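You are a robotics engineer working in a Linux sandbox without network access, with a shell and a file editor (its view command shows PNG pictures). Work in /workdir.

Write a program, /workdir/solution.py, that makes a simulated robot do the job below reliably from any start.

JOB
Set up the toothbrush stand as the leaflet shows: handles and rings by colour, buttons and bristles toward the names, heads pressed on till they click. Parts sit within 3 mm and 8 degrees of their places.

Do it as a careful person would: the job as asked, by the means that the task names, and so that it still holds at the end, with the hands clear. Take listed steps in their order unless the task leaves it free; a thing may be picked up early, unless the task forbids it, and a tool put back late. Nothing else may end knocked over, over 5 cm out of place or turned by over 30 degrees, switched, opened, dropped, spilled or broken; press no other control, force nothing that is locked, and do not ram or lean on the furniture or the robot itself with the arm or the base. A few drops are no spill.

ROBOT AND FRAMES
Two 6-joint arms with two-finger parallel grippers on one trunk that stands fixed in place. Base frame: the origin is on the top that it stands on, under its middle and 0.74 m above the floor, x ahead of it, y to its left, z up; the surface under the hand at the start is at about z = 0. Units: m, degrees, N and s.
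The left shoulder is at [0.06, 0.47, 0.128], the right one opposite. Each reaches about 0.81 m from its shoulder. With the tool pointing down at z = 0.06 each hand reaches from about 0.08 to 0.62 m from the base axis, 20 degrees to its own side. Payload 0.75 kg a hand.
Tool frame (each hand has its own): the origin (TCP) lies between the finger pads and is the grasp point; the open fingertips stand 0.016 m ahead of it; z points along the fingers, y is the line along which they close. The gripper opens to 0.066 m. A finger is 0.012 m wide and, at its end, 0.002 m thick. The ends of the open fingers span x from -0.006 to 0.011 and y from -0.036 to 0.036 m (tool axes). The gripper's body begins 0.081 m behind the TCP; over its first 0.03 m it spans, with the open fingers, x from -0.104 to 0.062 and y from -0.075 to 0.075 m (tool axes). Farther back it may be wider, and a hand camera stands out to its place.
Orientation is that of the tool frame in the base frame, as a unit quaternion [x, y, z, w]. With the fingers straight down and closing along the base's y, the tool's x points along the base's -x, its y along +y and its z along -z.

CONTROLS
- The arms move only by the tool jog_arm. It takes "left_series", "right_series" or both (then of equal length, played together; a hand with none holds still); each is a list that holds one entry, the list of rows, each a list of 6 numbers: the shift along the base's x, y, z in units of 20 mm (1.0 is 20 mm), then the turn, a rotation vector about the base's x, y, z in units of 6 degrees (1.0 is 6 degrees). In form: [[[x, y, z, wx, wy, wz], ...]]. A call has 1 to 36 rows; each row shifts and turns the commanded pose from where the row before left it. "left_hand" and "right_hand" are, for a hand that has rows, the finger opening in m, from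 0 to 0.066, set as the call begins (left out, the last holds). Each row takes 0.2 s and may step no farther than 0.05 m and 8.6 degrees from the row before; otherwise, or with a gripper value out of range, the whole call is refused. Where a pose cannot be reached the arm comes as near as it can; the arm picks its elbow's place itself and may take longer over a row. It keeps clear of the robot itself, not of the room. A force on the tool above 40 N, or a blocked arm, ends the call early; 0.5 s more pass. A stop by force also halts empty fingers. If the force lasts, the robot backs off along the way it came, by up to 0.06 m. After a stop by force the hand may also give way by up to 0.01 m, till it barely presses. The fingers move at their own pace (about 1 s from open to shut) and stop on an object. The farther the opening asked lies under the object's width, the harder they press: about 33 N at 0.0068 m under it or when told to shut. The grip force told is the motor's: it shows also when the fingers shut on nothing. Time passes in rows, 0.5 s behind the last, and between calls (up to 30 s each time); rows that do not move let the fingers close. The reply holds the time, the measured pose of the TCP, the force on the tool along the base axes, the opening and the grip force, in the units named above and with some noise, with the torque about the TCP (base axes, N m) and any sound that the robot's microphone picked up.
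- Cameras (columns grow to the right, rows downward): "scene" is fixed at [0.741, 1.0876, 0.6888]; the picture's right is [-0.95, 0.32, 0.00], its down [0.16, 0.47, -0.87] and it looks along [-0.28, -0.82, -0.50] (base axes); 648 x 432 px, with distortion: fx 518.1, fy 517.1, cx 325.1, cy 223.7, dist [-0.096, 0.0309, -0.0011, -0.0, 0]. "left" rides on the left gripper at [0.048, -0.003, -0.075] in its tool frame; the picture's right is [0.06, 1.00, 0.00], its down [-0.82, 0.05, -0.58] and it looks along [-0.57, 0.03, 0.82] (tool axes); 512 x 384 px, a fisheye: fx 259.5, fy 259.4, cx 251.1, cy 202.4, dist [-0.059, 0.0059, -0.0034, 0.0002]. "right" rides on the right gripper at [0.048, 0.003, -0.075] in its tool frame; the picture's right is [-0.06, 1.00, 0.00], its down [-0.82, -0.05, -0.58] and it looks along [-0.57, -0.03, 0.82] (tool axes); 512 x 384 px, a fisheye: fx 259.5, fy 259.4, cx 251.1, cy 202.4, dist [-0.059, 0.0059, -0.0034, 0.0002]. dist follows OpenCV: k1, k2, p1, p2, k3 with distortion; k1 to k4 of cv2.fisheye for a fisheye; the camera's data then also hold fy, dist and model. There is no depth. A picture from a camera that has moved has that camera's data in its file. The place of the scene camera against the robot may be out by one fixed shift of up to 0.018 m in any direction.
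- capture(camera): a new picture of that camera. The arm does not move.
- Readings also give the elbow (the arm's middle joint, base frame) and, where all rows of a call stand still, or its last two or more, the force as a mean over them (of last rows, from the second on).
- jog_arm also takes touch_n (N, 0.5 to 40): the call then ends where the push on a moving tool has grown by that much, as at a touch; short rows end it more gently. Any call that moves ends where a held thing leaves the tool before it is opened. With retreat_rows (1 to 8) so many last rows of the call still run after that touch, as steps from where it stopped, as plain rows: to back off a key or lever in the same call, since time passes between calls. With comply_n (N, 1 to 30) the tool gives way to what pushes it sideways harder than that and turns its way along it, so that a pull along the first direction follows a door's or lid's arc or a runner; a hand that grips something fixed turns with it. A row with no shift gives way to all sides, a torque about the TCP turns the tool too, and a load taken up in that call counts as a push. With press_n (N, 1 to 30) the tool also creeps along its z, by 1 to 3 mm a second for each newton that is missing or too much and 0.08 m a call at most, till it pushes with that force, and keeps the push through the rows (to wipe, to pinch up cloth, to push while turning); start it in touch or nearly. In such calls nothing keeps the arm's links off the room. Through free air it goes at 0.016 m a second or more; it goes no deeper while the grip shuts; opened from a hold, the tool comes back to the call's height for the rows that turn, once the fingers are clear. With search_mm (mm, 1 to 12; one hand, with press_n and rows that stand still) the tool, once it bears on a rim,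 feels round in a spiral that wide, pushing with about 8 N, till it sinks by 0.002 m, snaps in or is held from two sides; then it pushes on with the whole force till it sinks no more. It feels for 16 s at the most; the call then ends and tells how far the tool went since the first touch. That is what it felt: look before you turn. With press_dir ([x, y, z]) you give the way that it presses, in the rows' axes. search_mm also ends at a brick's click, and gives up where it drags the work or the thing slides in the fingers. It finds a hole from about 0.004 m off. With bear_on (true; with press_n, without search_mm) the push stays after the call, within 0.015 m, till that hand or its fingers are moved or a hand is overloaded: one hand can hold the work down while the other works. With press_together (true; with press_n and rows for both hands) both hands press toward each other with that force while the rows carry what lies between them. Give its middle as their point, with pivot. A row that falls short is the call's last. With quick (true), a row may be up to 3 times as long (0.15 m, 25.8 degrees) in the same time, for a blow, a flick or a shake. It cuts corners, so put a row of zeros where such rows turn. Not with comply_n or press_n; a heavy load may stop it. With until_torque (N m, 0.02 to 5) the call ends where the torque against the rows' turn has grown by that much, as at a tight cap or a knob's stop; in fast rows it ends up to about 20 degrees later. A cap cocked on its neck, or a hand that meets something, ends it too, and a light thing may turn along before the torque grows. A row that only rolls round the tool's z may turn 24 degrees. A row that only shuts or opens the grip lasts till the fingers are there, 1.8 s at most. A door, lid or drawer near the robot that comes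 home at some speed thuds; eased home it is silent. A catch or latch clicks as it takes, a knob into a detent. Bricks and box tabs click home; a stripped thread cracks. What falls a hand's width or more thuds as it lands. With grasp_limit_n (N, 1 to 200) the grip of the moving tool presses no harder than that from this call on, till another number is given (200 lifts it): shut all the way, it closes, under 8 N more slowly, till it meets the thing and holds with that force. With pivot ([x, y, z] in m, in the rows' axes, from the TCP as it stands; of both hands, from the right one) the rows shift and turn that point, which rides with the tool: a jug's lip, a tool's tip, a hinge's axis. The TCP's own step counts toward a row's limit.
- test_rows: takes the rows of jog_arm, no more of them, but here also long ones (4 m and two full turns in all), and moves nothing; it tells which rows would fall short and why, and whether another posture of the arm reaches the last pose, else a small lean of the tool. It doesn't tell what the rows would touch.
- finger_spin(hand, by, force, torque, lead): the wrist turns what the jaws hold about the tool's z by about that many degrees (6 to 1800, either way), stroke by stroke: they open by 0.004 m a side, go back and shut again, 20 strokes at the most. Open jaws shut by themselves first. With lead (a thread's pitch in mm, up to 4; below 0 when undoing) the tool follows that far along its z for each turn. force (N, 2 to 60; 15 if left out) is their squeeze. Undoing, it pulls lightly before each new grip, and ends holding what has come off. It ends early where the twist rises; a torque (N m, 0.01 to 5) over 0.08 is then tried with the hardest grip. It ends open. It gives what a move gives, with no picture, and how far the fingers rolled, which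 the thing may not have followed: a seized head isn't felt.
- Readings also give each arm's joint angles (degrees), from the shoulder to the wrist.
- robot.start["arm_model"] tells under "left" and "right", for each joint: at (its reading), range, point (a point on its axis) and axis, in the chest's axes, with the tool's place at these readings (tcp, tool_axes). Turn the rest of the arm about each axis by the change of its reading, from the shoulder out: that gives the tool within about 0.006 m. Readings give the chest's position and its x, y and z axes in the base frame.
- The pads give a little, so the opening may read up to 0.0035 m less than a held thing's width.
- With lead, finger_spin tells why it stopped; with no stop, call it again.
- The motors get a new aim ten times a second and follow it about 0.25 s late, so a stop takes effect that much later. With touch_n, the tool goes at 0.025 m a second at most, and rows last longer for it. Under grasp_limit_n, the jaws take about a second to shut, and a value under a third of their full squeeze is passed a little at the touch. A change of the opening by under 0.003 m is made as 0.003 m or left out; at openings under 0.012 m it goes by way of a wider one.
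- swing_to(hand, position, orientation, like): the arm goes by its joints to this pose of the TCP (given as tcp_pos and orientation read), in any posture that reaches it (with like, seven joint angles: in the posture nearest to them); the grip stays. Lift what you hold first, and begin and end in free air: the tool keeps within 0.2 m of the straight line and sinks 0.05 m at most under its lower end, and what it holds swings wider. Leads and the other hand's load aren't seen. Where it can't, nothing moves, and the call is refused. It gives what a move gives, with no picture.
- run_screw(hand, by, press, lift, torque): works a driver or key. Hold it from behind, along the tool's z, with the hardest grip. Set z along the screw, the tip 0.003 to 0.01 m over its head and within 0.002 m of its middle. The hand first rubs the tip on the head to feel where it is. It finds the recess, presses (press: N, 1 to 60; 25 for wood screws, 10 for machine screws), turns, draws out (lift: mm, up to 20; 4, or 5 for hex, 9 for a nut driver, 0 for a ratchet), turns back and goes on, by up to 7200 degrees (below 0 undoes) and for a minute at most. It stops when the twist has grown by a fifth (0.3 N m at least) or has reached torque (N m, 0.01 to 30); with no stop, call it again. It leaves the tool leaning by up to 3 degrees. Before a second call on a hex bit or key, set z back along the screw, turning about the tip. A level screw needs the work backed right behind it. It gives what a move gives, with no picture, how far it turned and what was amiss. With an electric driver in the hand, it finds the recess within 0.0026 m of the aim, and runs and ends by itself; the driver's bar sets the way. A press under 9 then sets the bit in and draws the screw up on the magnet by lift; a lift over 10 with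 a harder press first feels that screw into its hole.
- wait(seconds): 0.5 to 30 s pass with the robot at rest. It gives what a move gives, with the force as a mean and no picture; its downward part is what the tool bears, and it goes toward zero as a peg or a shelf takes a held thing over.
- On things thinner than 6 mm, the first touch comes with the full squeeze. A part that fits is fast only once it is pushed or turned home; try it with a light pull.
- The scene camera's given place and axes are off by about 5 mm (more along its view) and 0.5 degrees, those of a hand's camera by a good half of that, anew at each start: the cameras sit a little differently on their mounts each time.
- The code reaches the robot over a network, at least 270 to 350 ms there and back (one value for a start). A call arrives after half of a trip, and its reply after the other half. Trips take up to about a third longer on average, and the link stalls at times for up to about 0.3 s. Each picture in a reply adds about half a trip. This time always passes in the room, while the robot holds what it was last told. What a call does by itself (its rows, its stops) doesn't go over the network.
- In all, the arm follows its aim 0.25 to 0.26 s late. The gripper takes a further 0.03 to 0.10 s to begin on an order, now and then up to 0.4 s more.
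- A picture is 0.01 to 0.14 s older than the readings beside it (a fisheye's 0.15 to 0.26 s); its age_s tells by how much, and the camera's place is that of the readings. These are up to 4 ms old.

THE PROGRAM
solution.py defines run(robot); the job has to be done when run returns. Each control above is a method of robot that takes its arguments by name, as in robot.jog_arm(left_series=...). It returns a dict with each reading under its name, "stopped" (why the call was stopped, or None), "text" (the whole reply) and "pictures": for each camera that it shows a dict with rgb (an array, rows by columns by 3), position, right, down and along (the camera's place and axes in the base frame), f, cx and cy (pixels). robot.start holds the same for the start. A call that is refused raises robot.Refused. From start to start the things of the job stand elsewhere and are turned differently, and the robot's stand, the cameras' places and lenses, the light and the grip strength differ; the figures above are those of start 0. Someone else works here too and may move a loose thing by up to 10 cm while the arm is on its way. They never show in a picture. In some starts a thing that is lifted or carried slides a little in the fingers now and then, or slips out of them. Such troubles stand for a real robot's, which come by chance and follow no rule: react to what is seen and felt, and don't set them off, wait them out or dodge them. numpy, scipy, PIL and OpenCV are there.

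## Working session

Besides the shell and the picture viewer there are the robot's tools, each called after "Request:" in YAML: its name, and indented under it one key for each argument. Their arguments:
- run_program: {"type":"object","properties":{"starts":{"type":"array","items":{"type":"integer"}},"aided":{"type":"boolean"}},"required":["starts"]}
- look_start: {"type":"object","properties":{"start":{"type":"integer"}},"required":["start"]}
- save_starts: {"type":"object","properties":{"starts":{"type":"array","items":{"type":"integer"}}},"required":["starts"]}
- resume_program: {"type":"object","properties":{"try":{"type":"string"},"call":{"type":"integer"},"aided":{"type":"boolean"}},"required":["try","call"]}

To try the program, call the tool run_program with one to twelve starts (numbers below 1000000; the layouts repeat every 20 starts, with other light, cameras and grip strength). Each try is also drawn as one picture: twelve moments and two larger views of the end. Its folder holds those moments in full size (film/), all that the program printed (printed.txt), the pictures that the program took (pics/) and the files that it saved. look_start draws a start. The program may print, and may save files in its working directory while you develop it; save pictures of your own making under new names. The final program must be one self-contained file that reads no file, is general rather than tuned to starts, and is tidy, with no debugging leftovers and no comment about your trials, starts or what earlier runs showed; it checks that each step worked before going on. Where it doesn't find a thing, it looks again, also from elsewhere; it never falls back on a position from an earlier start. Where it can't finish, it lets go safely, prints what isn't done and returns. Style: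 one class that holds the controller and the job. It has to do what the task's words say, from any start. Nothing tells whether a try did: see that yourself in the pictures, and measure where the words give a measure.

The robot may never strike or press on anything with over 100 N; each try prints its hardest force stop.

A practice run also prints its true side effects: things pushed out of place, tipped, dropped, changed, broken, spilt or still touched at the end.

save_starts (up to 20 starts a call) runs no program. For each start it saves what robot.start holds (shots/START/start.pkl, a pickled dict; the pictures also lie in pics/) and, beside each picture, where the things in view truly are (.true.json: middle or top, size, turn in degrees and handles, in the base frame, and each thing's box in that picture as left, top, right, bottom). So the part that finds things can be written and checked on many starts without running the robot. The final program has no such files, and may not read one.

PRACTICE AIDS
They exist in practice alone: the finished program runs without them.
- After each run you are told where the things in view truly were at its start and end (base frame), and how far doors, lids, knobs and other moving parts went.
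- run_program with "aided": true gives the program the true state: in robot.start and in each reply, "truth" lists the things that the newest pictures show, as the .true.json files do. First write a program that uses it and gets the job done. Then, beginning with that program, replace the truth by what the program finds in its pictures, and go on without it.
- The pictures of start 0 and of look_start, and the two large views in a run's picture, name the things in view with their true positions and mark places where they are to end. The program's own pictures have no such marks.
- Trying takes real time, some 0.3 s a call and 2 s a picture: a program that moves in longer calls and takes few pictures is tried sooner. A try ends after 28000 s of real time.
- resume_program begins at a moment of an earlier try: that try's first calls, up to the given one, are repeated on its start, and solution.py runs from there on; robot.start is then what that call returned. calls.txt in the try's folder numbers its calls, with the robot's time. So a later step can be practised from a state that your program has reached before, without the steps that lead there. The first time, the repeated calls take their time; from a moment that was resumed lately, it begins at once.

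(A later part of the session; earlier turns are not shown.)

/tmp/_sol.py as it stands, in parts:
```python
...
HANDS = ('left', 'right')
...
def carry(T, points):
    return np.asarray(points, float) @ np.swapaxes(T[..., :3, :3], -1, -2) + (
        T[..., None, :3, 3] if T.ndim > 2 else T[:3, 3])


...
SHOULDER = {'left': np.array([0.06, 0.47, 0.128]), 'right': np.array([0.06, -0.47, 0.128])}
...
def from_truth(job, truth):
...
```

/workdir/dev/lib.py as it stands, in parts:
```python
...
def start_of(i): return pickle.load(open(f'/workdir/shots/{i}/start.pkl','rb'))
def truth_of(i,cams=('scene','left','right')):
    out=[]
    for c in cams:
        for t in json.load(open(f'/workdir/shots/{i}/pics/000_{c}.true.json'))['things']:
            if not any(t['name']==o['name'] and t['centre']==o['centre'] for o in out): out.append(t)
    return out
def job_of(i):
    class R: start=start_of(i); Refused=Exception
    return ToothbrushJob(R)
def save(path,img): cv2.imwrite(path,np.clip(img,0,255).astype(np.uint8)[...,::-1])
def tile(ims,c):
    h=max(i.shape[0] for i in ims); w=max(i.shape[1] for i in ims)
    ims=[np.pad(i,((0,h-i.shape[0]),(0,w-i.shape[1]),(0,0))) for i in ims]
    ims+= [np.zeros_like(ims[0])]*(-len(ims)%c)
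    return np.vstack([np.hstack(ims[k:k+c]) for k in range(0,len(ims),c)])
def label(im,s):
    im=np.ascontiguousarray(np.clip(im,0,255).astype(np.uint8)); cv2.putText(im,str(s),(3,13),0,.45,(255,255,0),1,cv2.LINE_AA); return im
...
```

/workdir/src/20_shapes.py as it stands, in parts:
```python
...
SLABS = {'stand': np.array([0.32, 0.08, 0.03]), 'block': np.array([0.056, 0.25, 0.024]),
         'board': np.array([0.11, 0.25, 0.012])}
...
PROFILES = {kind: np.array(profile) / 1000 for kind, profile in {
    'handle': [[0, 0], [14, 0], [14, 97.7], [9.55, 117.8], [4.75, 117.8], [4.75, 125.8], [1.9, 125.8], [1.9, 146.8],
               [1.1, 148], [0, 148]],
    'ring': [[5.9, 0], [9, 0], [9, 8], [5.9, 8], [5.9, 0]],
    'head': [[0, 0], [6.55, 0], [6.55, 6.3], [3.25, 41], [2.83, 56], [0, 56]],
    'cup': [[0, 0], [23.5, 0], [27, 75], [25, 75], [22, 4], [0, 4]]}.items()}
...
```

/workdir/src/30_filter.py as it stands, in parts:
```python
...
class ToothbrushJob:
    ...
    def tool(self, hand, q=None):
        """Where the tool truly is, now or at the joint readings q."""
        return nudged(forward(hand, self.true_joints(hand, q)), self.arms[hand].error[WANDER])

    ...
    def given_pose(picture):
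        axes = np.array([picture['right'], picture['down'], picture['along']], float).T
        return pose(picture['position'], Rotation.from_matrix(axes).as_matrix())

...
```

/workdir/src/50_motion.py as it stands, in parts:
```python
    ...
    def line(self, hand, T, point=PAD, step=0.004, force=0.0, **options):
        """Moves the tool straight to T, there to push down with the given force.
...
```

```bash
cd /workdir && cat src/50_motion.py src/55_looking.py
```

```text
    # ------------------------------------------------------------ keeping clear

    def distances(self, hand, points, skip=()):
        """How far points are from the slabs, and from all else that stands on the table."""
        other = HANDS[hand == 'left']
        balls = [POST_BALLS, self.robot_balls(other, self.arms[other].q, self.arms[other].opening) + [0, 0, 0, 0.01]]
        slabs = rest = np.ones(points.shape[:-1])
        for thing in self.things:
            if any(thing is skipped for skipped in skip) or thing.hand == hand:
                continue
            if thing.kind in SLABS:
                slabs = np.minimum(slabs, box_distance(points, thing.T, SLABS[thing.kind] * [0.5, 0.5, 1]))
            elif thing.kind == 'leaflet':
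                board = pose(LEAFLET.mean(0), about(0, np.arctan2(0.265, 0.1415)))
                rest = np.minimum(rest, box_distance(points, thing.T @ board, [0.215, 0.155, 0.008]))
                slabs = np.minimum(slabs, box_distance(points, thing.T, [0.21, 0.097, 0.003]))
            else:
                balls.append(self.balls_of(thing))
        return slabs, np.minimum(rest, ball_distance(points, np.vstack(balls)))

    def clearance(self, hand, q, opening, load=None, skip=(), grasping=False):
        """The least distance from the arm in postures q to anything else.

        load is (kind, pose in the tool's frame) of what it carries. When grasping, the fingertips
        may come closer to the table and the slabs.
        """
        q = np.atleast_2d(q)
        balls = tool_balls(opening)
        tips = np.flatnonzero(balls[:, 2] > -0.02) if grasping else []
        if load:
            balls = np.vstack([balls, np.c_[carry(load[1], PART_BALLS[load[0]][:, :3]), PART_BALLS[load[0]][:, 3]]])
        tool, links = carry(forward(hand, q), balls[:, :3]), arm_balls(hand, q)
        points = np.concatenate([tool, links], 1)
        radii = np.r_[balls[:, 3], np.full(links.shape[1], 0.035)]
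        from_base = np.linalg.norm(points[..., :2] - SHOULDER[hand][:2], axis=-1)
        slabs, rest = self.distances(hand, points, skip)
        ground = np.minimum(slabs, points[..., 2] - self.ceiling * (from_base > 0.15))
        ground[:, tips] += 0.006
        ends = np.minimum(points[..., 1] - self.table[0, 1], self.table[1, 1] - points[..., 1]) + BEYOND_TABLE
        room = np.min([ground, rest, ends], 0)
        upper_arm = np.linalg.norm(tool[:, :, None] - links[:, None, :5], axis=-1).min(-1) - 0.035
        plate = np.hypot(np.maximum(from_base[:, :len(balls)] - 0.105, 0), np.maximum(tool[..., 2] - 0.012, 0))
        base = ball_distance(tool - SHOULDER[hand], BASE_BALLS)
        room[:, :len(balls)] = np.min([room[:, :len(balls)], upper_arm, plate, base], 0)
        return np.nan_to_num((room - radii).min(1), nan=-1)

    @staticmethod
    def ease(q):
        """How far postures are from the joints' ends, the stretched arm and the straight wrist."""
        low = np.maximum(JOINT_RANGE[0] + 6 * DEG, np.array([-180, -180, 24, -180, 14, -180]) * DEG)
        high = JOINT_RANGE[1] - np.array([6, 5, 8, 6, 6, 6]) * DEG
        return np.nan_to_num(np.minimum(q - low, high - q).min(-1), nan=-1)

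    def load_of(self, hand):
        thing = self.arms[hand].load
        return (thing.kind, thing.T) if thing else None

    def route(self, hand, goal):
        """Postures that lead from here to the posture goal through free air."""
        start, opening, load = self.true_joints(hand), self.arms[hand].opening, self.load_of(hand)
        ends = self.clearance(hand, [start, goal], opening, load)
        weights = np.array([0.5, 0.5, 0.35, 0.12, 0.15, 0.06])

        def through(corners):
            legs = [np.linspace(a, b, int(np.linalg.norm((b - a) * weights) / 0.012) + 2)[1:]
                    for a, b in zip([start] + corners, corners + [goal])]
            return np.vstack(legs)

        def shortfall(path):
            gone = np.cumsum(np.linalg.norm(np.diff(np.vstack([start, path]), axis=0) * weights, axis=1))
            wanted = np.minimum(np.minimum(ends[0] - 0.003 + 0.15 * gone, ends[1] - 0.003 + 0.15 * (gone[-1] - gone)), 0.03)
            return (wanted - self.clearance(hand, path, opening, load)).max()

        def raised(q, lift):
            for inward in (0, 0.4, 0.8, 1.2):
                T = forward(hand, q)
                back = unit((SHOULDER[hand] - T[:3, 3]) * [1, 1, 0])
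                above = backward(hand, shifted(T, lift * (UP + inward * back)))
                if self.ease(above) > -4 * DEG:
                    return [above]
            return []

        options = [raised(start, a) * (a > 0) + raised(goal, b) * (b > 0) for a, b in (
            (0, 0), (0.05, 0), (0, 0.05), (0.05, 0.05), (0.12, 0.05), (0.05, 0.12), (0.12, 0.12), (0.2, 0.1),
            (0.1, 0.2), (0.2, 0.2), (0.28, 0.28))]
        random = self.random
        for _ in range(150):
            middle = start + (goal - start) * random.uniform(0, 1, 6)
            middle[1:3] = random.uniform([-50, 45], [15, 100]) * DEG
            middle[4] = random.uniform(30, 100) * DEG
            options.append(raised(start, random.uniform(0.02, 0.15)) + [middle] + raised(goal, random.uniform(0.02, 0.15)))
        best = (0.012, None)
        for corners in options:
            path = through(corners)
            lacking = shortfall(path)
            if lacking <= 0:
                return path
            if lacking < best[0] and self.clearance(hand, path, opening, load).min() > min(0.006, ends.min() - 0.003):
                best = (lacking, path)
        if best[1] is None:
            raise Setback('no free way for the ' + hand + ' arm')
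        return best[1]

    # ------------------------------------------------------------ moving

    @staticmethod
    def friction(hand, q):
        """Half the band within which each joint's command may move without moving the joint."""
        return FRICTION + FRICTION_PER_LOAD * np.abs(weight_torque(hand, q))

    def send(self, hand, aims, pace=0.04, rest=2, **options):
        """Plays commanded poses as rows, no row longer than pace."""
        arm, rows = self.arms[hand], []
        for aim in aims:
            d = gap(arm.aim, aim)
            n = int(max(np.linalg.norm(d[:3]) / pace, np.linalg.norm(d[3:]) / (8 * DEG))) + 1
            rows += [(d / n / np.array([0.02] * 3 + [6 * DEG] * 3)).tolist()] * n
            arm.aim = aim
        rows += [[0.0] * 6] * rest
        for i in range(0, len(rows), 36):
            self.take_reading(self.robot.jog_arm(**{hand + '_series': [rows[i:i + 36]]}, **options))
            if self.reading['stopped']:
                arm.aim = self.read_pose(hand)
                arm.doubt[:, 0, 0] += DEG ** 2
                raise Setback(f'the {hand} arm was stopped: {self.reading["stopped"]}')

    def follow(self, hand, path, pace=0.04, touching=False, push=np.zeros(6), **options):
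        """Leads the joints along true postures, making up for their sag and their friction.

        push holds further torques for the joints. Unless the tool is touching something, what the
        joints then fall short by is learnt for the next move.
        """
        arm = self.arms[hand]
        before = last = arm.q
        way, aims = np.zeros(6), []
        for true in path:
            q = true - self.joint_error(hand, true)
            moving = np.abs(q - last) > 0.02 * DEG
            way, last = np.where(moving, np.sign(q - last), way), np.where(moving, q, last)
            friction = self.friction(hand, q)
            lead = arm.lag[:, 0] + arm.lag[:, 1] * friction * way + SAG * (push - weight_torque(hand, q))
            aims.append(forward(hand, q + lead))
        self.send(hand, aims, pace, **options)
        if not touching:
            short, moved = q - arm.q, arm.q - before
            if np.abs(short).max() > 8 * DEG:
                raise Setback(f'the {hand} arm did not arrive')
            slipped = np.sign(moved) * ((way == 0) & (np.abs(moved) > 0.3 * DEG))
            slope = np.c_[np.abs(way + slipped), friction * (way + slipped)]
            arm.doubt += np.diag([0.012 * np.abs(moved).max() + 0.03 * DEG, 0.02]) ** 2
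            spread = np.einsum('jab,jb->ja', arm.doubt, slope)
            gain = spread / ((spread * slope).sum(1) + self.scatter(hand, q) ** 2)[:, None]
            arm.lag = arm.lag + gain * (short - arm.lag[:, 1] * friction * slipped)[:, None]
            arm.doubt -= gain[:, :, None] * spread[:, None]

    def scatter(self, hand, q):
        """How far from its aim each joint comes to rest by chance."""
        return 0.08 * DEG + 0.2 * self.friction(hand, q)

    def posture_for(self, hand, T):
        """The true posture near the present one that puts the tool at T."""
        return joints_near(hand, nudged(T, -self.arms[hand].error[WANDER]), self.true_joints(hand))

    def line(self, hand, T, point=PAD, step=0.004, force=0.0, **options):
        """Moves the tool straight to T, there to push down with the given force.

        Each joint that moves adds scatter, so those that would help less than that in bringing the
        given point of the tool to its place are held still.
        """
        here, start = self.tool(hand), self.true_joints(hand)
        d = gap(here, T)
        n = int(max(np.linalg.norm(d[:3]) / step, np.linalg.norm(d[3:]) / (2 * DEG))) + 1
        parts = np.r_[0.1, np.arange(1, n + 1)] / n if n > 1 else np.ones(1)
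        path = np.array([self.posture_for(hand, nudged(here, d * part)) for part in parts])
        J = lever(T[:3, :3] @ point) @ jacobian(hand, path[-1])
        matters = J * np.array([1, 1, 0.3, 0.03, 0.03, 0.02])[:, None]
        noise = np.square(matters * self.scatter(hand, start)).sum(0)
        options_of_joints = []
        for used in JOINT_SETS:
            change = (start - path[-1]) * ~used
            change[used] = np.linalg.lstsq(matters[:, used], -matters @ change, rcond=None)[0]
            options_of_joints.append((np.square(matters @ change).sum() + noise[used].sum(), used, change))
        _, used, change = min(options_of_joints, key=lambda option: option[0])
        path = np.where(used, path + parts[:, None] * change, start)
        self.follow(hand, path, push=-force * J[2], **options)

    def miss(self, hand, T, point=PAD):
        """How far the given point of the tool is from where it is at pose T."""
        return carry(self.tool(hand), point) - carry(T, point)

    def settle(self, hand, T, point=PAD, tolerance=0.0004, tries=8):
        """Brings the tool to T, till the given point of it is over its place within tolerance."""
        for attempt in range(tries):
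            off = np.linalg.norm(self.miss(hand, T, point) * [1, 1, 0.3])
            if off < tolerance * (1 + attempt / tries) and np.linalg.norm(gap(self.tool(hand), T)[3:]) < 1.5 * DEG:
                return True
            self.line(hand, T, point)
        return False

    def travel(self, hand, T):
        goal = backward(hand, T)
        if self.ease(goal) < -5 * DEG:
            raise Setback(f'out of the {hand} arm\'s reach')
        self.go_to_posture(hand, goal)

    def go_to_posture(self, hand, goal):
        path = self.route(hand, goal)
        keep = np.unique(np.r_[np.arange(1, len(path), 2), len(path) - 2, len(path) - 1].clip(0))
        self.follow(hand, path[keep], rest=3)

    def fingers(self, hand, opening, force=200):
        self.send(hand, [], rest=6, grasp_limit_n=force, **{hand + '_hand': float(np.clip(opening, 0, OPEN))})

    # ------------------------------------------------------------ choosing where to look from

    def sight(self, hand, cameras, points, skip=()):
        """Which of the points the hand's camera would see from each of these poses."""
        view = self.arms[hand].view
        self.aim_view(view)
        mask, load = self.hand_mask(view, self.arms[hand].opening), self.load_of(hand)
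        if load:
            balls = PART_BALLS[load[0]]
            self.draw_balls(mask, view, np.c_[carry(view.T @ inverse(self.mount(hand)) @ load[1], balls[:, :3]), balls[:, 3]])
        clear = cv2.erode(1 - mask.astype(np.float32), np.ones((25, 25)), borderValue=0)
        seen = sample(clear, pixels(view, carry(inverse(cameras), points))) > 0.5
        i, j = np.nonzero(seen)
        toward = cameras[i, :3, 3] - points[j]
        far, gone = np.linalg.norm(toward, axis=1), np.full(len(i), 0.004)
        for _ in range(12 if len(i) else 0):
            room = np.minimum(*self.distances(hand, points[j] + toward * (gone / far)[:, None], skip))
            seen[i, j] &= room > 0
            gone = np.minimum(gone + np.maximum(room, 0.006), far)
        return seen

    def viewpoint(self, hand, points, span, near, views=(), skip=()):
        """A posture close to near from which the camera sees the points well, and otherwise than in views."""
        n, random, mount = 3000, self.random, self.mount(hand)
        R = hand_axes(random.uniform(-np.pi, np.pi, n), random.uniform(-20, 55, n) * DEG)
        ray = unit(np.c_[random.uniform(-0.35, 0.35, n), random.uniform(-0.5, -0.15, n), np.ones(n)]) @ mount[:3, :3].T
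        reach = mount[:3, 3] + ray * random.uniform(*span, (n, 1))
        tools = pose(points[random.integers(len(points), size=n)] - np.einsum('nij,nj->ni', R, reach), R)
        q = backward(hand, tools)
        apart = np.linalg.norm((q - near) * [1, 1, 1, 0.6, 0.6, 0.3], axis=1)
        order = np.flatnonzero(self.ease(q) > 0)
        order = order[np.argsort(apart[order] * random.uniform(0.2, 1, len(order)))][:250]
        order = order[self.clearance(hand, q[order], self.arms[hand].opening, self.load_of(hand)) > 0.025][:60]
        if not len(order):
            return None
        cameras = tools[order] @ mount
        toward = cameras[:, None, :3, 3] - points
        worth = self.sight(hand, cameras, points, skip) / (0.1 + np.linalg.norm(toward, axis=-1))
        for view in views:
            shown = sample(1 - view.blocked.astype(np.float32), project(view, points)) > 0.5
            alike = np.maximum((unit(toward) * unit(view.T[:3, 3] - points)).sum(-1), 0) ** 3
            worth = worth * (1 - 0.8 * shown * alike)
        worth = worth.sum(1) * np.exp(-0.35 * apart[order])
        return q[order[worth.argmax()]] if worth.max() > 0 else None

    def look(self, hand, points, span, near=None, views=(), skip=()):
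        """Goes to a good viewpoint and takes a picture; None where there is none."""
        q = self.viewpoint(hand, points, span, self.true_joints(hand) if near is None else near, views, skip)
        if q is None:
            return None
        self.go_to_posture(hand, q)
        return self.capture(hand)

    def park(self, hand):
        if np.abs(self.true_joints(hand) - PARKED).max() > 5 * DEG:
            self.go_to_posture(hand, PARKED)

    def rise(self, hand, height):
        """Lifts the tool straight up to this height, as far as it reaches."""
        tool = self.tool(hand)
        for z in np.arange(height, tool[2, 3], -0.01):
            T = shifted(tool, (z - tool[2, 3]) * UP)
            if self.ease(backward(hand, T)) > -4 * DEG:
                return self.line(hand, T, step=0.02)

    def table_points(self, spacing, margin=0.03):
        x, y = (np.arange(low + margin, high - margin, spacing) for low, high in self.table.T)
        return np.stack(np.meshgrid(x, y, [0.015]), -1).reshape(-1, 3)
```

```bash
cd /workdir && cat dev/aid.py dev/helpers.py dev/lib.py dev/exp3.py dev/shots.py dev/build.sh
```

```text
# ================= development only =================
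import pickle, sys, time
np.set_printoptions(precision=4, suppress=True, linewidth=170)
class Tap:
    def __init__(s, robot):
        s.r = robot; s.start = robot.start; s.Refused = robot.Refused; s.log = []; s.truth = {}; s.note(robot.start); s.tag = ''
        if len(s.start.get('pictures') or {}) < 3:
            s.start = dict(robot.wait(seconds=.5)); s.start['pictures'] = {}; s.start['truth'] = []
            for c in ('scene', 'left', 'right'):
                r = robot.capture(camera=c); s.start['pictures'][c] = r['pictures'][c]
                s.start['truth'] += [t for t in r.get('truth', []) if not any(o['name'] == t['name'] and o['centre'] == t['centre'] for o in s.start['truth'])]
    def note(s, r):
        s.last_truth = r.get('truth', [])
    def __getattr__(s, name):
        def f(**kw):
            r = getattr(s.r, name)(**kw); s.log.append((name, kw, {k: v for k, v in r.items() if k != 'pictures'}, s.tag))
            if 'truth' in r: s.note(r)
            if name == 'jog_arm':
                extra = [l for l in r['text'].split('\n') if not l.startswith(('clock', 'left_', 'right_', 'chest', 'left joints allow', 'right joints allow', 'stops so far'))]
                if extra: LOG('   TEXT', len(s.log), extra)
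            return r
        return f
_logf = open('trace.txt', 'w')
def LOG(*a):
    print(*a, file=_logf, flush=True)
KIND = {'stand': 'stand', 'handle block': 'block', 'peg board': 'board', 'leaflet': 'leaflet', 'brush handle': 'handle', 'marker ring': 'ring', 'brush head': 'head', 'rinse cup': 'cup'}
def kind_of(t):
    return next((v for k, v in KIND.items() if t['name'].endswith(k)), None)
def from_truth(job, truth):
    for t in truth:
        k = kind_of(t)
        if not k: continue
        c = np.array(t['centre']); c[2] = t['foot_top_z'][0]; T = upright(c, t['yaw'] * DEG)
        if k == 'head': T = T @ pose([0, 0.0025, 0])
        job.new_thing(k, T, [.0005, .0005, .0001, .001, .001, .006], t['name'].split()[0] if k in ('handle', 'ring') else None)
    kinds = [t.kind for t in job.things]
    if 'block' not in kinds:
        H = [t for t in job.things if t.kind == 'handle']; P = np.array([t.T[:3, 3] for t in H]); d = np.linalg.svd(P - P.mean(0))[2][0]
        job.new_thing('block', upright(P.mean(0) * [1, 1, 0], np.arctan2(d[1], d[0]) + np.pi / 2), [.002] * 6)
    if 'board' not in kinds:
        H = [t for t in job.things if t.kind == 'head']; P = np.array([t.T[:3, 3] for t in H])
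        job.new_thing('board', upright(P.mean(0) * [1, 1, 0], yaw_of(H[0].T)) @ pose([-0.028, 0, 0]), [.002] * 6)
def tr(job, name, near=None):
    L = [t for t in job.robot.last_truth if name in t['name']]
    if near is not None: L = sorted(L, key=lambda t: np.linalg.norm(np.array(t['centre']) - near))[:1]
    return [(t['centre'], t['yaw'], t['tilt'], t['foot_top_z']) for t in L]
MM = np.array([1e3, 1e3, 1e3, 57.3, 57.3, 57.3])
def get(job, kind, colour=None): return next(t for t in job.things if t.kind == kind and (colour is None or t.colour == colour))
MM = np.array([1e3, 1e3, 1e3, 57.3, 57.3, 57.3])
def see(job, v, st):
    S = job.seeming_slope(v, st); prior = S @ job.covariance @ S.T
    starts = [None] if np.trace(prior[:3, :3]) < .003 ** 2 else [np.r_[x, y, 0, 0, 0, 0] for x in np.arange(-.024, .025, .008) for y in np.arange(-.024, .025, .008)]
    F = [f for f in (job.fit(v, st, job.where(st), prior, s) for s in starts) if f]
    if not F: return
    f = max(F, key=lambda f: f.count); ok = f.support > .6 and f.count > 40 and job.absorb(v, st, f, 80)
    LOG('   see', st.name, v.name, f.count, round(f.support, 2), (f.nudge * MM).round(1), ok and round(f.odds))
def snap(job, h, tag, stand=True, also=()):
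    job.robot.tag = tag; v = job.capture(h)
    if h != 'scene' and stand: see(job, v, get(job, 'stand'))
    for t in also:
        if t.kind == 'handle': see(job, v, t)
    job.shots.append(dict(tag=tag, cam=h, n=len(job.robot.log), image=v.image.astype(np.uint8), T=v.T, focal=v.focal, centre=v.centre, dist=v.dist, fisheye=v.fisheye, tool=job.tool(h) if h != 'scene' else None, opening=job.arms[h].opening if h != 'scene' else None, truth=job.robot.last_truth, things=[(t.name, job.where(t)) for t in job.things]))
    return v
def park(job, h): job.go_to_posture(h, np.array([0, -35, 95, 0, 90, 0]) * DEG)
def calibrate(job, h):
    v = job.capture(h)
    LOG('fingers', job.fit_fingers(v), job.arms[h].error[MOUNT])
    c = get(job, 'stand').T[:3, 3]; az = np.arctan2(*(c - SHOULDER[h])[1::-1])
    for da, pitch, back, z in ((0, 10, .1, .2), (40, 25, .08, .16), (-40, 25, .08, .16), (0, 45, .12, .13), (80, 0, .03, .14), (-80, 0, .03, .14), (0, -10, 0, .12)):
        R = hand_axes(az + da * DEG, pitch * DEG); T = pose(c - back * about(2, az + da * DEG)[:, 0] + z * UP, R); q = backward(h, T)
        if job.ease(q) < 0 or job.clearance(h, q, OPEN)[0] < .03: continue
        job.travel(h, T); v = snap(job, h, 'cal'); job.fit_fingers(v)
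    LOG(h, job.arms[h].error[OFFSETS] / DEG, job.arms[h].error[MOUNT])
def grasp_pose(az, pitch, height, depth):
    R = hand_axes(az, pitch); return pose(height * UP - R @ (PAD - depth * UP), R)
def say(job, h, what, T=None):
    r = job.reading; a = job.arms[h]
    job.states.append(dict(n=len(job.robot.log), what=what, h=h, q=a.q, aim=a.aim, tool=job.tool(h), T=T, F=r[h + '_ft_force'], M=r[h + '_ft_torque']))
    LOG(len(job.robot.log), what, 'miss' if T is not None else '', (gap(T, job.tool(h)) * MM).round(1) if T is not None else '', 'F', r[h + '_ft_force'], 'w', r[h + '_gripper_width'], r[h + '_finger_force'])
def choose(job, h, thing, goal, height, depth, opening, pitches, azs=None, free=False, hover=.04):
    best = None
    for pitch in list(pitches) + [p for p in (0, 15, 30, 45, 60) if p not in pitches]:
        for az in (np.arange(0, 360, 15) if azs is None else azs):
            G = grasp_pose(az * DEG, pitch * DEG, height, depth)
            q = backward(h, np.array([thing.T @ G, shifted(thing.T @ G, hover * UP)]))
            if job.ease(q).min() < 0: continue
            c0 = job.clearance(h, q, opening, skip=[thing], apart=True).min()
            if c0 < .002: continue
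            for spin in (np.arange(0, 360, 30) if free else [0]):
                g = goal @ upright([0, 0, 0], spin * DEG); q2 = backward(h, np.array([g @ G, shifted(g @ G, hover * UP)]))
                if job.ease(q2).min() < 0: continue
                c = min(c0, job.clearance(h, q2, opening, skip=[thing], apart=True).min())
                s = min(c, .012) * 100 - abs(pitch - pitches[0]) / 60 - abs(q2[0, 5]) * .1 - abs(q[0, 5]) * .05
                if c > .002 and (best is None or s > best[0]): best = (s, G, g, az, pitch, c)
    LOG('chosen', thing.name, best and best[3:]); return best[1:3]
def pick(job, h, thing, G, opening, hover=.04, lift=.04, force=200):
    job.fingers(h, opening); T = thing.T @ G
    if thing.kind == 'handle': job.loosen(thing, [.001, .001, .0002, .015, .015, 0])
    job.travel(h, shifted(T, hover * UP)); snap(job, h, 'above ' + thing.name, False, [thing])
    job.line(h, shifted(T, .01 * UP)); snap(job, h, 'near ' + thing.name, False, [thing]); T = thing.T @ G if thing.kind != 'handle' else thing.T @ G
    job.line(h, T); say(job, h, 'down', T); job.settle(h, T); say(job, h, 'settled', T); snap(job, h, 'at ' + thing.name, False, [thing])
    job.fingers(h, 0, force); say(job, h, 'shut', T)
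    job.reset(thing, inverse(job.tool(h)) @ thing.T, [.001] * 3 + [.02] * 3, h); job.arms[h].load = thing
    snap(job, h, 'shut ' + thing.name, False); LOG(tr(job, thing.name if thing.colour is None else thing.colour, job.where(thing)[:3, 3]))
    for k in (.005, .01, .02, lift):
        job.line(h, shifted(T, k * UP), touching=True); say(job, h, 'lift %g' % k, shifted(T, k * UP))
    snap(job, h, 'lifted ' + thing.name, False, [thing]); LOG(tr(job, thing.name if thing.colour is None else thing.colour, job.where(thing)[:3, 3]), job.where(thing)[:3, 3])
def let_go(job, h, thing, opening, up=.05):
    T = job.where(thing); job.fingers(h, opening); say(job, h, 'opened'); job.reset(thing, T, [.001] * 3 + [.02] * 3); job.arms[h].load = None
    job.line(h, shifted(job.tool(h), up * UP), touching=True); say(job, h, 'up')
def lower(job, h, thing, goal, heights, name, pic=(), touching=True, stop=1):
    for z in heights:
        T = shifted(goal, z * UP) @ inverse(thing.T); job.line(h, T, step=.002, touching=touching); say(job, h, 'lower %g' % z, T)
        if z in pic: snap(job, h, 'lower ' + thing.name); LOG(tr(job, name, job.where(thing)[:3, 3]), job.where(thing)[:3, 3])
        if gap(T, job.tool(h))[2] > stop: return False
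    return True
def hover_at(job, h, thing, goal, z, name):
    job.travel(h, shifted(goal, (z + .016) * UP) @ inverse(thing.T)); snap(job, h, 'over ' + thing.name, True, [thing])
    lower(job, h, thing, goal, [z + .01, z + .006, z + .003], name, touching=False); snap(job, h, 'hover ' + thing.name, True, [thing])
    lower(job, h, thing, goal, [z + .001, z], name, touching=False)
    T = shifted(goal, z * UP) @ inverse(thing.T); job.settle(h, T, thing.T[:3, 3]); say(job, h, 'hover', T); snap(job, h, 'hover ' + thing.name, True, [thing])
    LOG(tr(job, name, job.where(thing)[:3, 3]), job.where(thing)[:3, 3], goal[:3, 3])
def search(job, h, thing, goal, name, n=10, mm=3):
    job.send(h, [], rest=2, press_n=n, search_mm=mm, press_dir=[0, 0, -1]); say(job, h, 'searched', goal @ inverse(thing.T))
    job.send(h, [], rest=3); say(job, h, 'still', goal @ inverse(thing.T))
    a = job.arms[h]; a.aim = forward(h, a.q + job.lead(h, a.q)[0] + a.trim); a.slack = np.zeros(6)
    snap(job, h, 'searched ' + thing.name); LOG(tr(job, name, job.where(thing)[:3, 3]), job.where(thing)[:3, 3])
def again(job, h, th, nm, f):
    for attempt in range(3):
        try: return f()
        except Setback as e:
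            LOG('SETBACK', e); p = job.where(th)[:3, 3]; job.arms[h].load = None; job.reset(th, job.where(th), [.001] * 6); job.fingers(h, .05)
            job.line(h, shifted(job.tool(h), .05 * UP), touching=True); snap(job, h, 'lost', False); L = tr(job, nm, p); snap(job, 'scene', 'lost'); L = L or tr(job, nm, p); LOG(L)
            c, yaw, tilt, z = L[0]
            if tilt > 10 and th.kind != 'ring': return
            job.reset(th, upright([c[0], c[1], z[0]], yaw * DEG), [.001, .001, .0002, .002, .002, .01])
import os,sys,pickle,json,glob,time
import numpy as np
_src=''.join(open(f).read() for f in sorted(glob.glob('/workdir/src/*.py')))+open('/workdir/dev/aid.py').read().replace("open('trace.txt', 'w')","sys.stdout")
open('/tmp/_sol.py','w').write(_src)
exec(compile(_src,'/tmp/_sol.py','exec'))
def start_of(i): return pickle.load(open(f'/workdir/shots/{i}/start.pkl','rb'))
def truth_of(i,cams=('scene','left','right')):
    out=[]
    for c in cams:
        for t in json.load(open(f'/workdir/shots/{i}/pics/000_{c}.true.json'))['things']:
            if not any(t['name']==o['name'] and t['centre']==o['centre'] for o in out): out.append(t)
    return out
def job_of(i):
    class R: start=start_of(i); Refused=Exception
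    return ToothbrushJob(R)
def save(path,img): cv2.imwrite(path,np.clip(img,0,255).astype(np.uint8)[...,::-1])
def tile(ims,c):
    h=max(i.shape[0] for i in ims); w=max(i.shape[1] for i in ims)
    ims=[np.pad(i,((0,h-i.shape[0]),(0,w-i.shape[1]),(0,0))) for i in ims]
    ims+= [np.zeros_like(ims[0])]*(-len(ims)%c)
    return np.vstack([np.hstack(ims[k:k+c]) for k in range(0,len(ims),c)])
def label(im,s):
    im=np.ascontiguousarray(np.clip(im,0,255).astype(np.uint8)); cv2.putText(im,str(s),(3,13),0,.45,(255,255,0),1,cv2.LINE_AA); return im
def shot_view(s):
    v=Record(name=s['cam'],image=s['image'].astype(np.float32),T=s['T'],focal=s['focal'],centre=s['centre'],dist=s['dist'],fisheye=s['fisheye'])
    v.blocked=np.zeros(v.image.shape[:2],np.uint8); return v
def zoom(v,c,half,z,pts=()):
    x0,y0=int(c[0]-half[0]),int(c[1]-half[1])
    M=np.array([[z,0,-x0*z+(z-1)/2],[0,z,-y0*z+(z-1)/2]],float)
    im=cv2.warpAffine(np.clip(v.image,0,255).astype(np.uint8),M,(int(2*half[0]*z),int(2*half[1]*z)),flags=cv2.INTER_CUBIC)
    for uv,col in pts:
        for p in np.reshape(uv,(-1,2)):
            q=M@np.r_[p,1]
            if np.abs(q).max()<5000: cv2.circle(im,(int(q[0]*8),int(q[1]*8)),8,col,-1,cv2.LINE_AA,3)
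    return im
def outline_px(v,kind,T,px=2.5):
    eye=carry(inverse(T),v.T[:3,3]); return project(v,carry(T,outline(kind,eye,px*np.linalg.norm(eye)/v.focal[0])[0]))
def rect(v,T,half,z0,z1,res,grid=.005,facing=None):
    eye=carry(inverse(T),v.T[:3,3]); b=np.arctan2(eye[1],eye[0]) if facing is None else facing; side=np.array([-np.sin(b),np.cos(b),0])
    u=np.arange(-half,half,res); z=np.arange(z1,z0,-res)
    im=sample(v.image,project(v,carry(T,u[None,:,None]*side+z[:,None,None]*UP))); im=np.ascontiguousarray(np.clip(im*255/np.percentile(im,99.5),0,255).astype(np.uint8))
    for k in np.arange(np.ceil(z0/grid),z1/grid):
        r=int(round((z1-k*grid)/res)); im[min(r,len(im)-1),::4]=(255,0,0)
        if k%2==0: cv2.putText(im,'%d'%round(k*grid*1e3),(0,r),0,.4,(255,255,0))
    for k in np.arange(-2,3): 
        c=int(round((half+k*grid)/res))
        if 0<=c<im.shape[1]: im[::4,c]=(255,0,0)
    return im
def shots(run): return pickle.load(open(f'/workdir/runs/{run}/log.pkl','rb'))['shots']
def fake_job(s,things=()):
    """a job whose arm stands as in this shot, with exact camera"""
    job=job_of(8); v=shot_view(s); h=s['cam']
    if h!='scene':
        a=job.arms[h]; a.q=backward(h,s['tool']); a.opening=s['opening']; a.mount=inverse(s['tool'])@s['T']
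        job.arms[HANDS[h=='left']].q=np.array([0,-35,95,0,90,0])*DEG
        v.blocked=job.robot_mask(v)
    else: v.given=s['T']
    return job,v
def kind_name(n): return n.split()[-1]
def run(robot):
    robot = Tap(robot); job = ToothbrushJob(robot); job.shots = []; job.states = []; job.table_ends = [-.70, .59]
    import json
    truth = []
    for c in ('scene', 'left', 'right'):
        for t in json.load(open(f'/workdir/shots/8/pics/000_{c}.true.json'))['things']:
            if not any(t['name'] == o['name'] and t['centre'] == o['centre'] for o in truth): truth.append(t)
    from_truth(job, truth); st = get(job, 'stand'); h = 'right'
    for i in (2, 3):
        get(job, 'handle', COLOURS[i]).T = st.T @ pose([HOLE_X[i], 0, HOLE_FLOOR]); get(job, 'ring', COLOURS[i]).T = st.T @ pose([HOLE_X[i], 0, HOLE_FLOOR + SHOULDER_Z])
        job.loosen(get(job, 'handle', COLOURS[i]), [.0004, .0004, 0, .02, .02, 0])
    try:
        job.fingers(h, OPEN); job.line(h, shifted(job.tool(h), .06 * UP))
        calibrate(job, h)
        heads = sorted([t for t in job.things if t.kind == 'head'], key=lambda t: -t.T[0, 3])
        for th, i, pitches, height, depth in ((heads[0], 3, [0, 15, 30], .066, .004), (heads[1], 2, [45, 30], .03, .008)):
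            hd = get(job, 'handle', COLOURS[i]); nm = 'fresh'
            goal = st.T @ pose([HOLE_X[i], 0, HOLE_FLOOR + HEAD_SEAT])
            G, goal = choose(job, h, th, goal, height, depth, .036, pitches, azs=[90, 270] if height > .05 else None)
            job.loosen(th, [.002, .002, .0001, .01, .01, .02]); job.fingers(h, .036)
            for d in (40, -40, 0):
                T = shifted(th.T @ grasp_pose(np.arctan2(G[1, 1], G[0, 1]) - np.pi / 2 + d * DEG, 30 * DEG, .06, -.05), .02 * UP)
                if job.ease(backward(h, T)) > 0 and job.clearance(h, backward(h, T), .036)[0] > .015: job.travel(h, T); v = snap(job, h, 'view head', False); see(job, v, th)
            T = th.T @ G
            job.travel(h, shifted(T, .05 * UP)); see(job, snap(job, h, 'above', False), th)
            job.line(h, shifted(th.T @ G, .012 * UP)); see(job, snap(job, h, 'near', False), th); T = th.T @ G
            job.line(h, T); say(job, h, 'down', T); job.settle(h, T); say(job, h, 'settled', T); see(job, snap(job, h, 'at', False), th)
            job.fingers(h, 0); say(job, h, 'shut', T)
            job.reset(th, inverse(job.tool(h)) @ th.T, [.0007] * 3 + [.015] * 3, h); job.arms[h].load = th
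            job.line(h, shifted(T, .03 * UP), touching=True); say(job, h, 'lift', shifted(T, .03 * UP)); see(job, snap(job, h, 'lifted', False), th); LOG(tr(job, nm, job.where(th)[:3, 3]), job.where(th)[:3, 3])
            def at(z, off=(0, 0)):
                tip = carry(hd.T, [0, 0, SHAFT_TOP]); return pose(tip + [off[0], off[1], z], goal[:3, :3]) @ inverse(th.T)
            def look(tag):
                v = snap(job, h, tag); see(job, v, th); see(job, v, hd); LOG('      ', tr(job, nm, job.where(th)[:3, 3]), job.where(th)[:3, 3], carry(hd.T, [0, 0, SHAFT_TOP]), tr(job, COLOURS[i] + ' brush'))
            r = unit((goal[:3, 3] - SHOULDER[h]) * [1, 1, 0]); side = np.cross(UP, r)
            for off in (.04 * side, -.04 * side, .03 * r, -.03 * r):
                job.travel(h, at(.03, off)); look('view shaft')
            job.travel(h, at(.02)); job.line(h, at(.008), th.T[:3, 3]); look('over')
            offs = [(3, 0), (-3, 0), (0, 3), (0, -3), (2, 0), (-2, 0), (0, 2), (0, -2), (1.3, 0), (-1.3, 0), (0, 1.3), (0, -1.3), (.7, 0), (-.7, 0), (0, .7), (0, -.7), (0, 0), (0, 0), (0, 0), (0, 0)]
            for k, off in enumerate(offs):
                off = np.array(off) / 1000; p = th.T[:3, 3]; n = len(robot.log)
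                job.line(h, at(.0025, off), p); job.settle(h, at(.002, off), p, .0003); m0 = job.miss(h, at(0), p); n = len(robot.log) - n
                job.line(h, at(-.004, off), p, step=.002, touching=True); m = job.miss(h, at(0), p)
                LOG('TRIAL', off * 1e3, n, 'before', (m0 * 1e3).round(1), 'after', (m * 1e3).round(1), job.reading[h + '_ft_force'])
                if k % 4 == 0 or m[2] < -.002: look('down')
                if k >= 16 and m[2] < -.002: break
                here = job.tool(h); job.line(h, shifted(here, (.005 - m[2]) * UP), p, touching=True)
                if k % 2 or m[2] < -.002: look('up')
            else:
                LOG('no way in'); continue
            p = th.T[:3, 3]
            for z in (-.008, -.012, -.016, -.019, -.022):
                job.line(h, at(z), p, step=.002, touching=True); LOG('deeper', z, (job.miss(h, at(0), p) * 1e3).round(1), job.reading[h + '_ft_force'])
            look('deep')
            for F in (4, 8, 12, 16, 20, 24, 28, 32):
                job.line(h, at(min(job.miss(h, at(0), p)[2] - .001, -.022)), p, force=F, touching=True); LOG('press', F, (job.miss(h, at(0), p) * 1e3).round(1), job.reading[h + '_ft_force'], job.reading[h + '_gripper_width'])
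                look('press %d' % F)
                if 'heard' in job.reading['text']: break
            job.line(h, job.tool(h), p, touching=True); say(job, h, 'eased'); look('eased')
            job.line(h, shifted(job.tool(h), .006 * UP), p, touching=True); say(job, h, 'pulled'); look('pulled')
            job.line(h, shifted(job.tool(h), -.006 * UP), p, touching=True); say(job, h, 'back')
            let_go(job, h, th, .036, .06); snap(job, h, 'placed'); LOG(tr(job, nm, goal[:3, 3]), goal[:3, 3])
    except Exception:
        import traceback; LOG(traceback.format_exc()); print(traceback.format_exc()[-300:])
    pickle.dump(dict(shots=job.shots, states=job.states, log=robot.log), open('log.pkl', 'wb'))
exec(open('/workdir/dev/lib.py').read())
# usage: shots.py run pattern [cols] [zoom] [cx cy hw hh]
import re
sh=pickle.load(open(f'/workdir/runs/{sys.argv[1]}/log.pkl','rb'))['shots']
cols=int(sys.argv[3]) if len(sys.argv)>3 else 3; z=float(sys.argv[4]) if len(sys.argv)>4 else 1
box=[float(x) for x in sys.argv[5:9]] or [256,192,256,192]
ims=[]
for k,s in enumerate(sh):
    if re.search(sys.argv[2],f"{k} {s['tag']}"): ims.append(label(zoom(shot_view(s),box[:2],box[2:],z),f"{k} {s['tag']}"))
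save('/tmp/m.png',tile(ims,cols))
#!/bin/bash
# usage: dev/build.sh [extra files]  -> solution.py
cd /workdir && cat src/*.py "$@" > solution.py && python3 -c "import ast;ast.parse(open('solution.py').read())" && wc -l solution.py
```

View /workdir/start0/pics/000_scene.png

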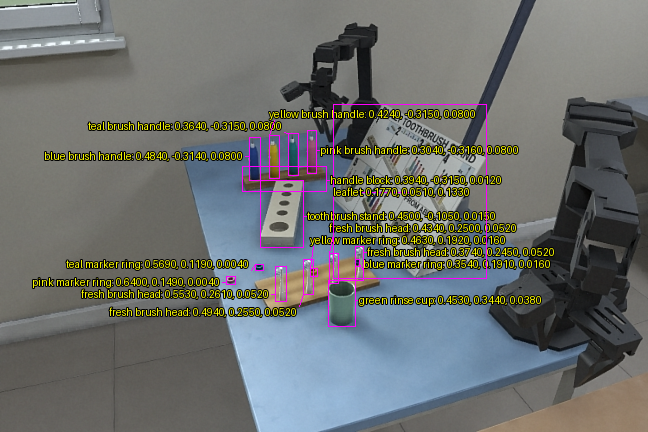

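```bash
cd /workdir && cat > dev/maps.py <<'EOF'
exec(open('/workdir/dev/lib.py').read())
ims=[]
COLS={'teal':(0,200,200),'blue':(60,90,255),'pink':(255,100,180),'yellow':(240,220,0),None:(255,255,255)}
for i in range(20):
    job=job_of(i); from_truth(job,truth_of(i))
    S=230; im=np.full((int(1.0*S),int(1.7*S),3),40,np.uint8)
    P=lambda p:(int((0.85-p[1])*S),int((0.8-p[0])*S))
    for h in HANDS:
        cv2.circle(im,P(SHOULDER[h]),int(.1*S),(90,90,90),1); t=job.tool(h); cv2.line(im,P(SHOULDER[h]),P(t[:3,3]),(150,150,150),2); cv2.putText(im,'%.2f'%t[2,3],P(t[:3,3]),0,.35,(0,255,0))
    cv2.circle(im,P([0,0]),int(.04*S),(90,90,90),-1)
    sc=job.given_pose(start_of(i)['pictures']['scene']); e=sc[:3,3]; 
    for t in job.things:
        if t.kind in SLABS or t.kind=='leaflet':
            half=SLABS[t.kind][:2]/2 if t.kind in SLABS else np.array([.21,.0965])
            c=carry(t.T,np.c_[np.array([[-1,-1],[1,-1],[1,1],[-1,1]])*half,np.zeros(4)])
            cv2.polylines(im,[np.array([P(p) for p in c])],True,{'stand':(220,220,200),'block':(160,80,40),'board':(220,160,80),'leaflet':(255,255,255)}[t.kind],1); cv2.line(im,P(c[0]),P(c[1]),(255,0,0),1)
    for t in job.things:
        if t.kind in PROFILES: cv2.circle(im,P(t.T[:3,3]),{'handle':3,'ring':2,'head':1,'cup':6}[t.kind],COLS[t.colour] if t.kind!='cup' else (0,200,0),-1 if t.kind!='ring' else 1)
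    ims.append(np.pad(label(im,f'{i} cam {e.round(2)}'),((1,1),(1,1),(0,0)),constant_values=200))
save('/tmp/m.png',tile(ims,4))
save('/tmp/m2.png',tile([label(cv2.resize(np.asarray(start_of(i)['pictures']['scene']['rgb']),None,fx=.6,fy=.6,interpolation=cv2.INTER_AREA),i) for i in range(20)],4))
EOF
python3 dev/maps.py
```

```text
(no output)
```

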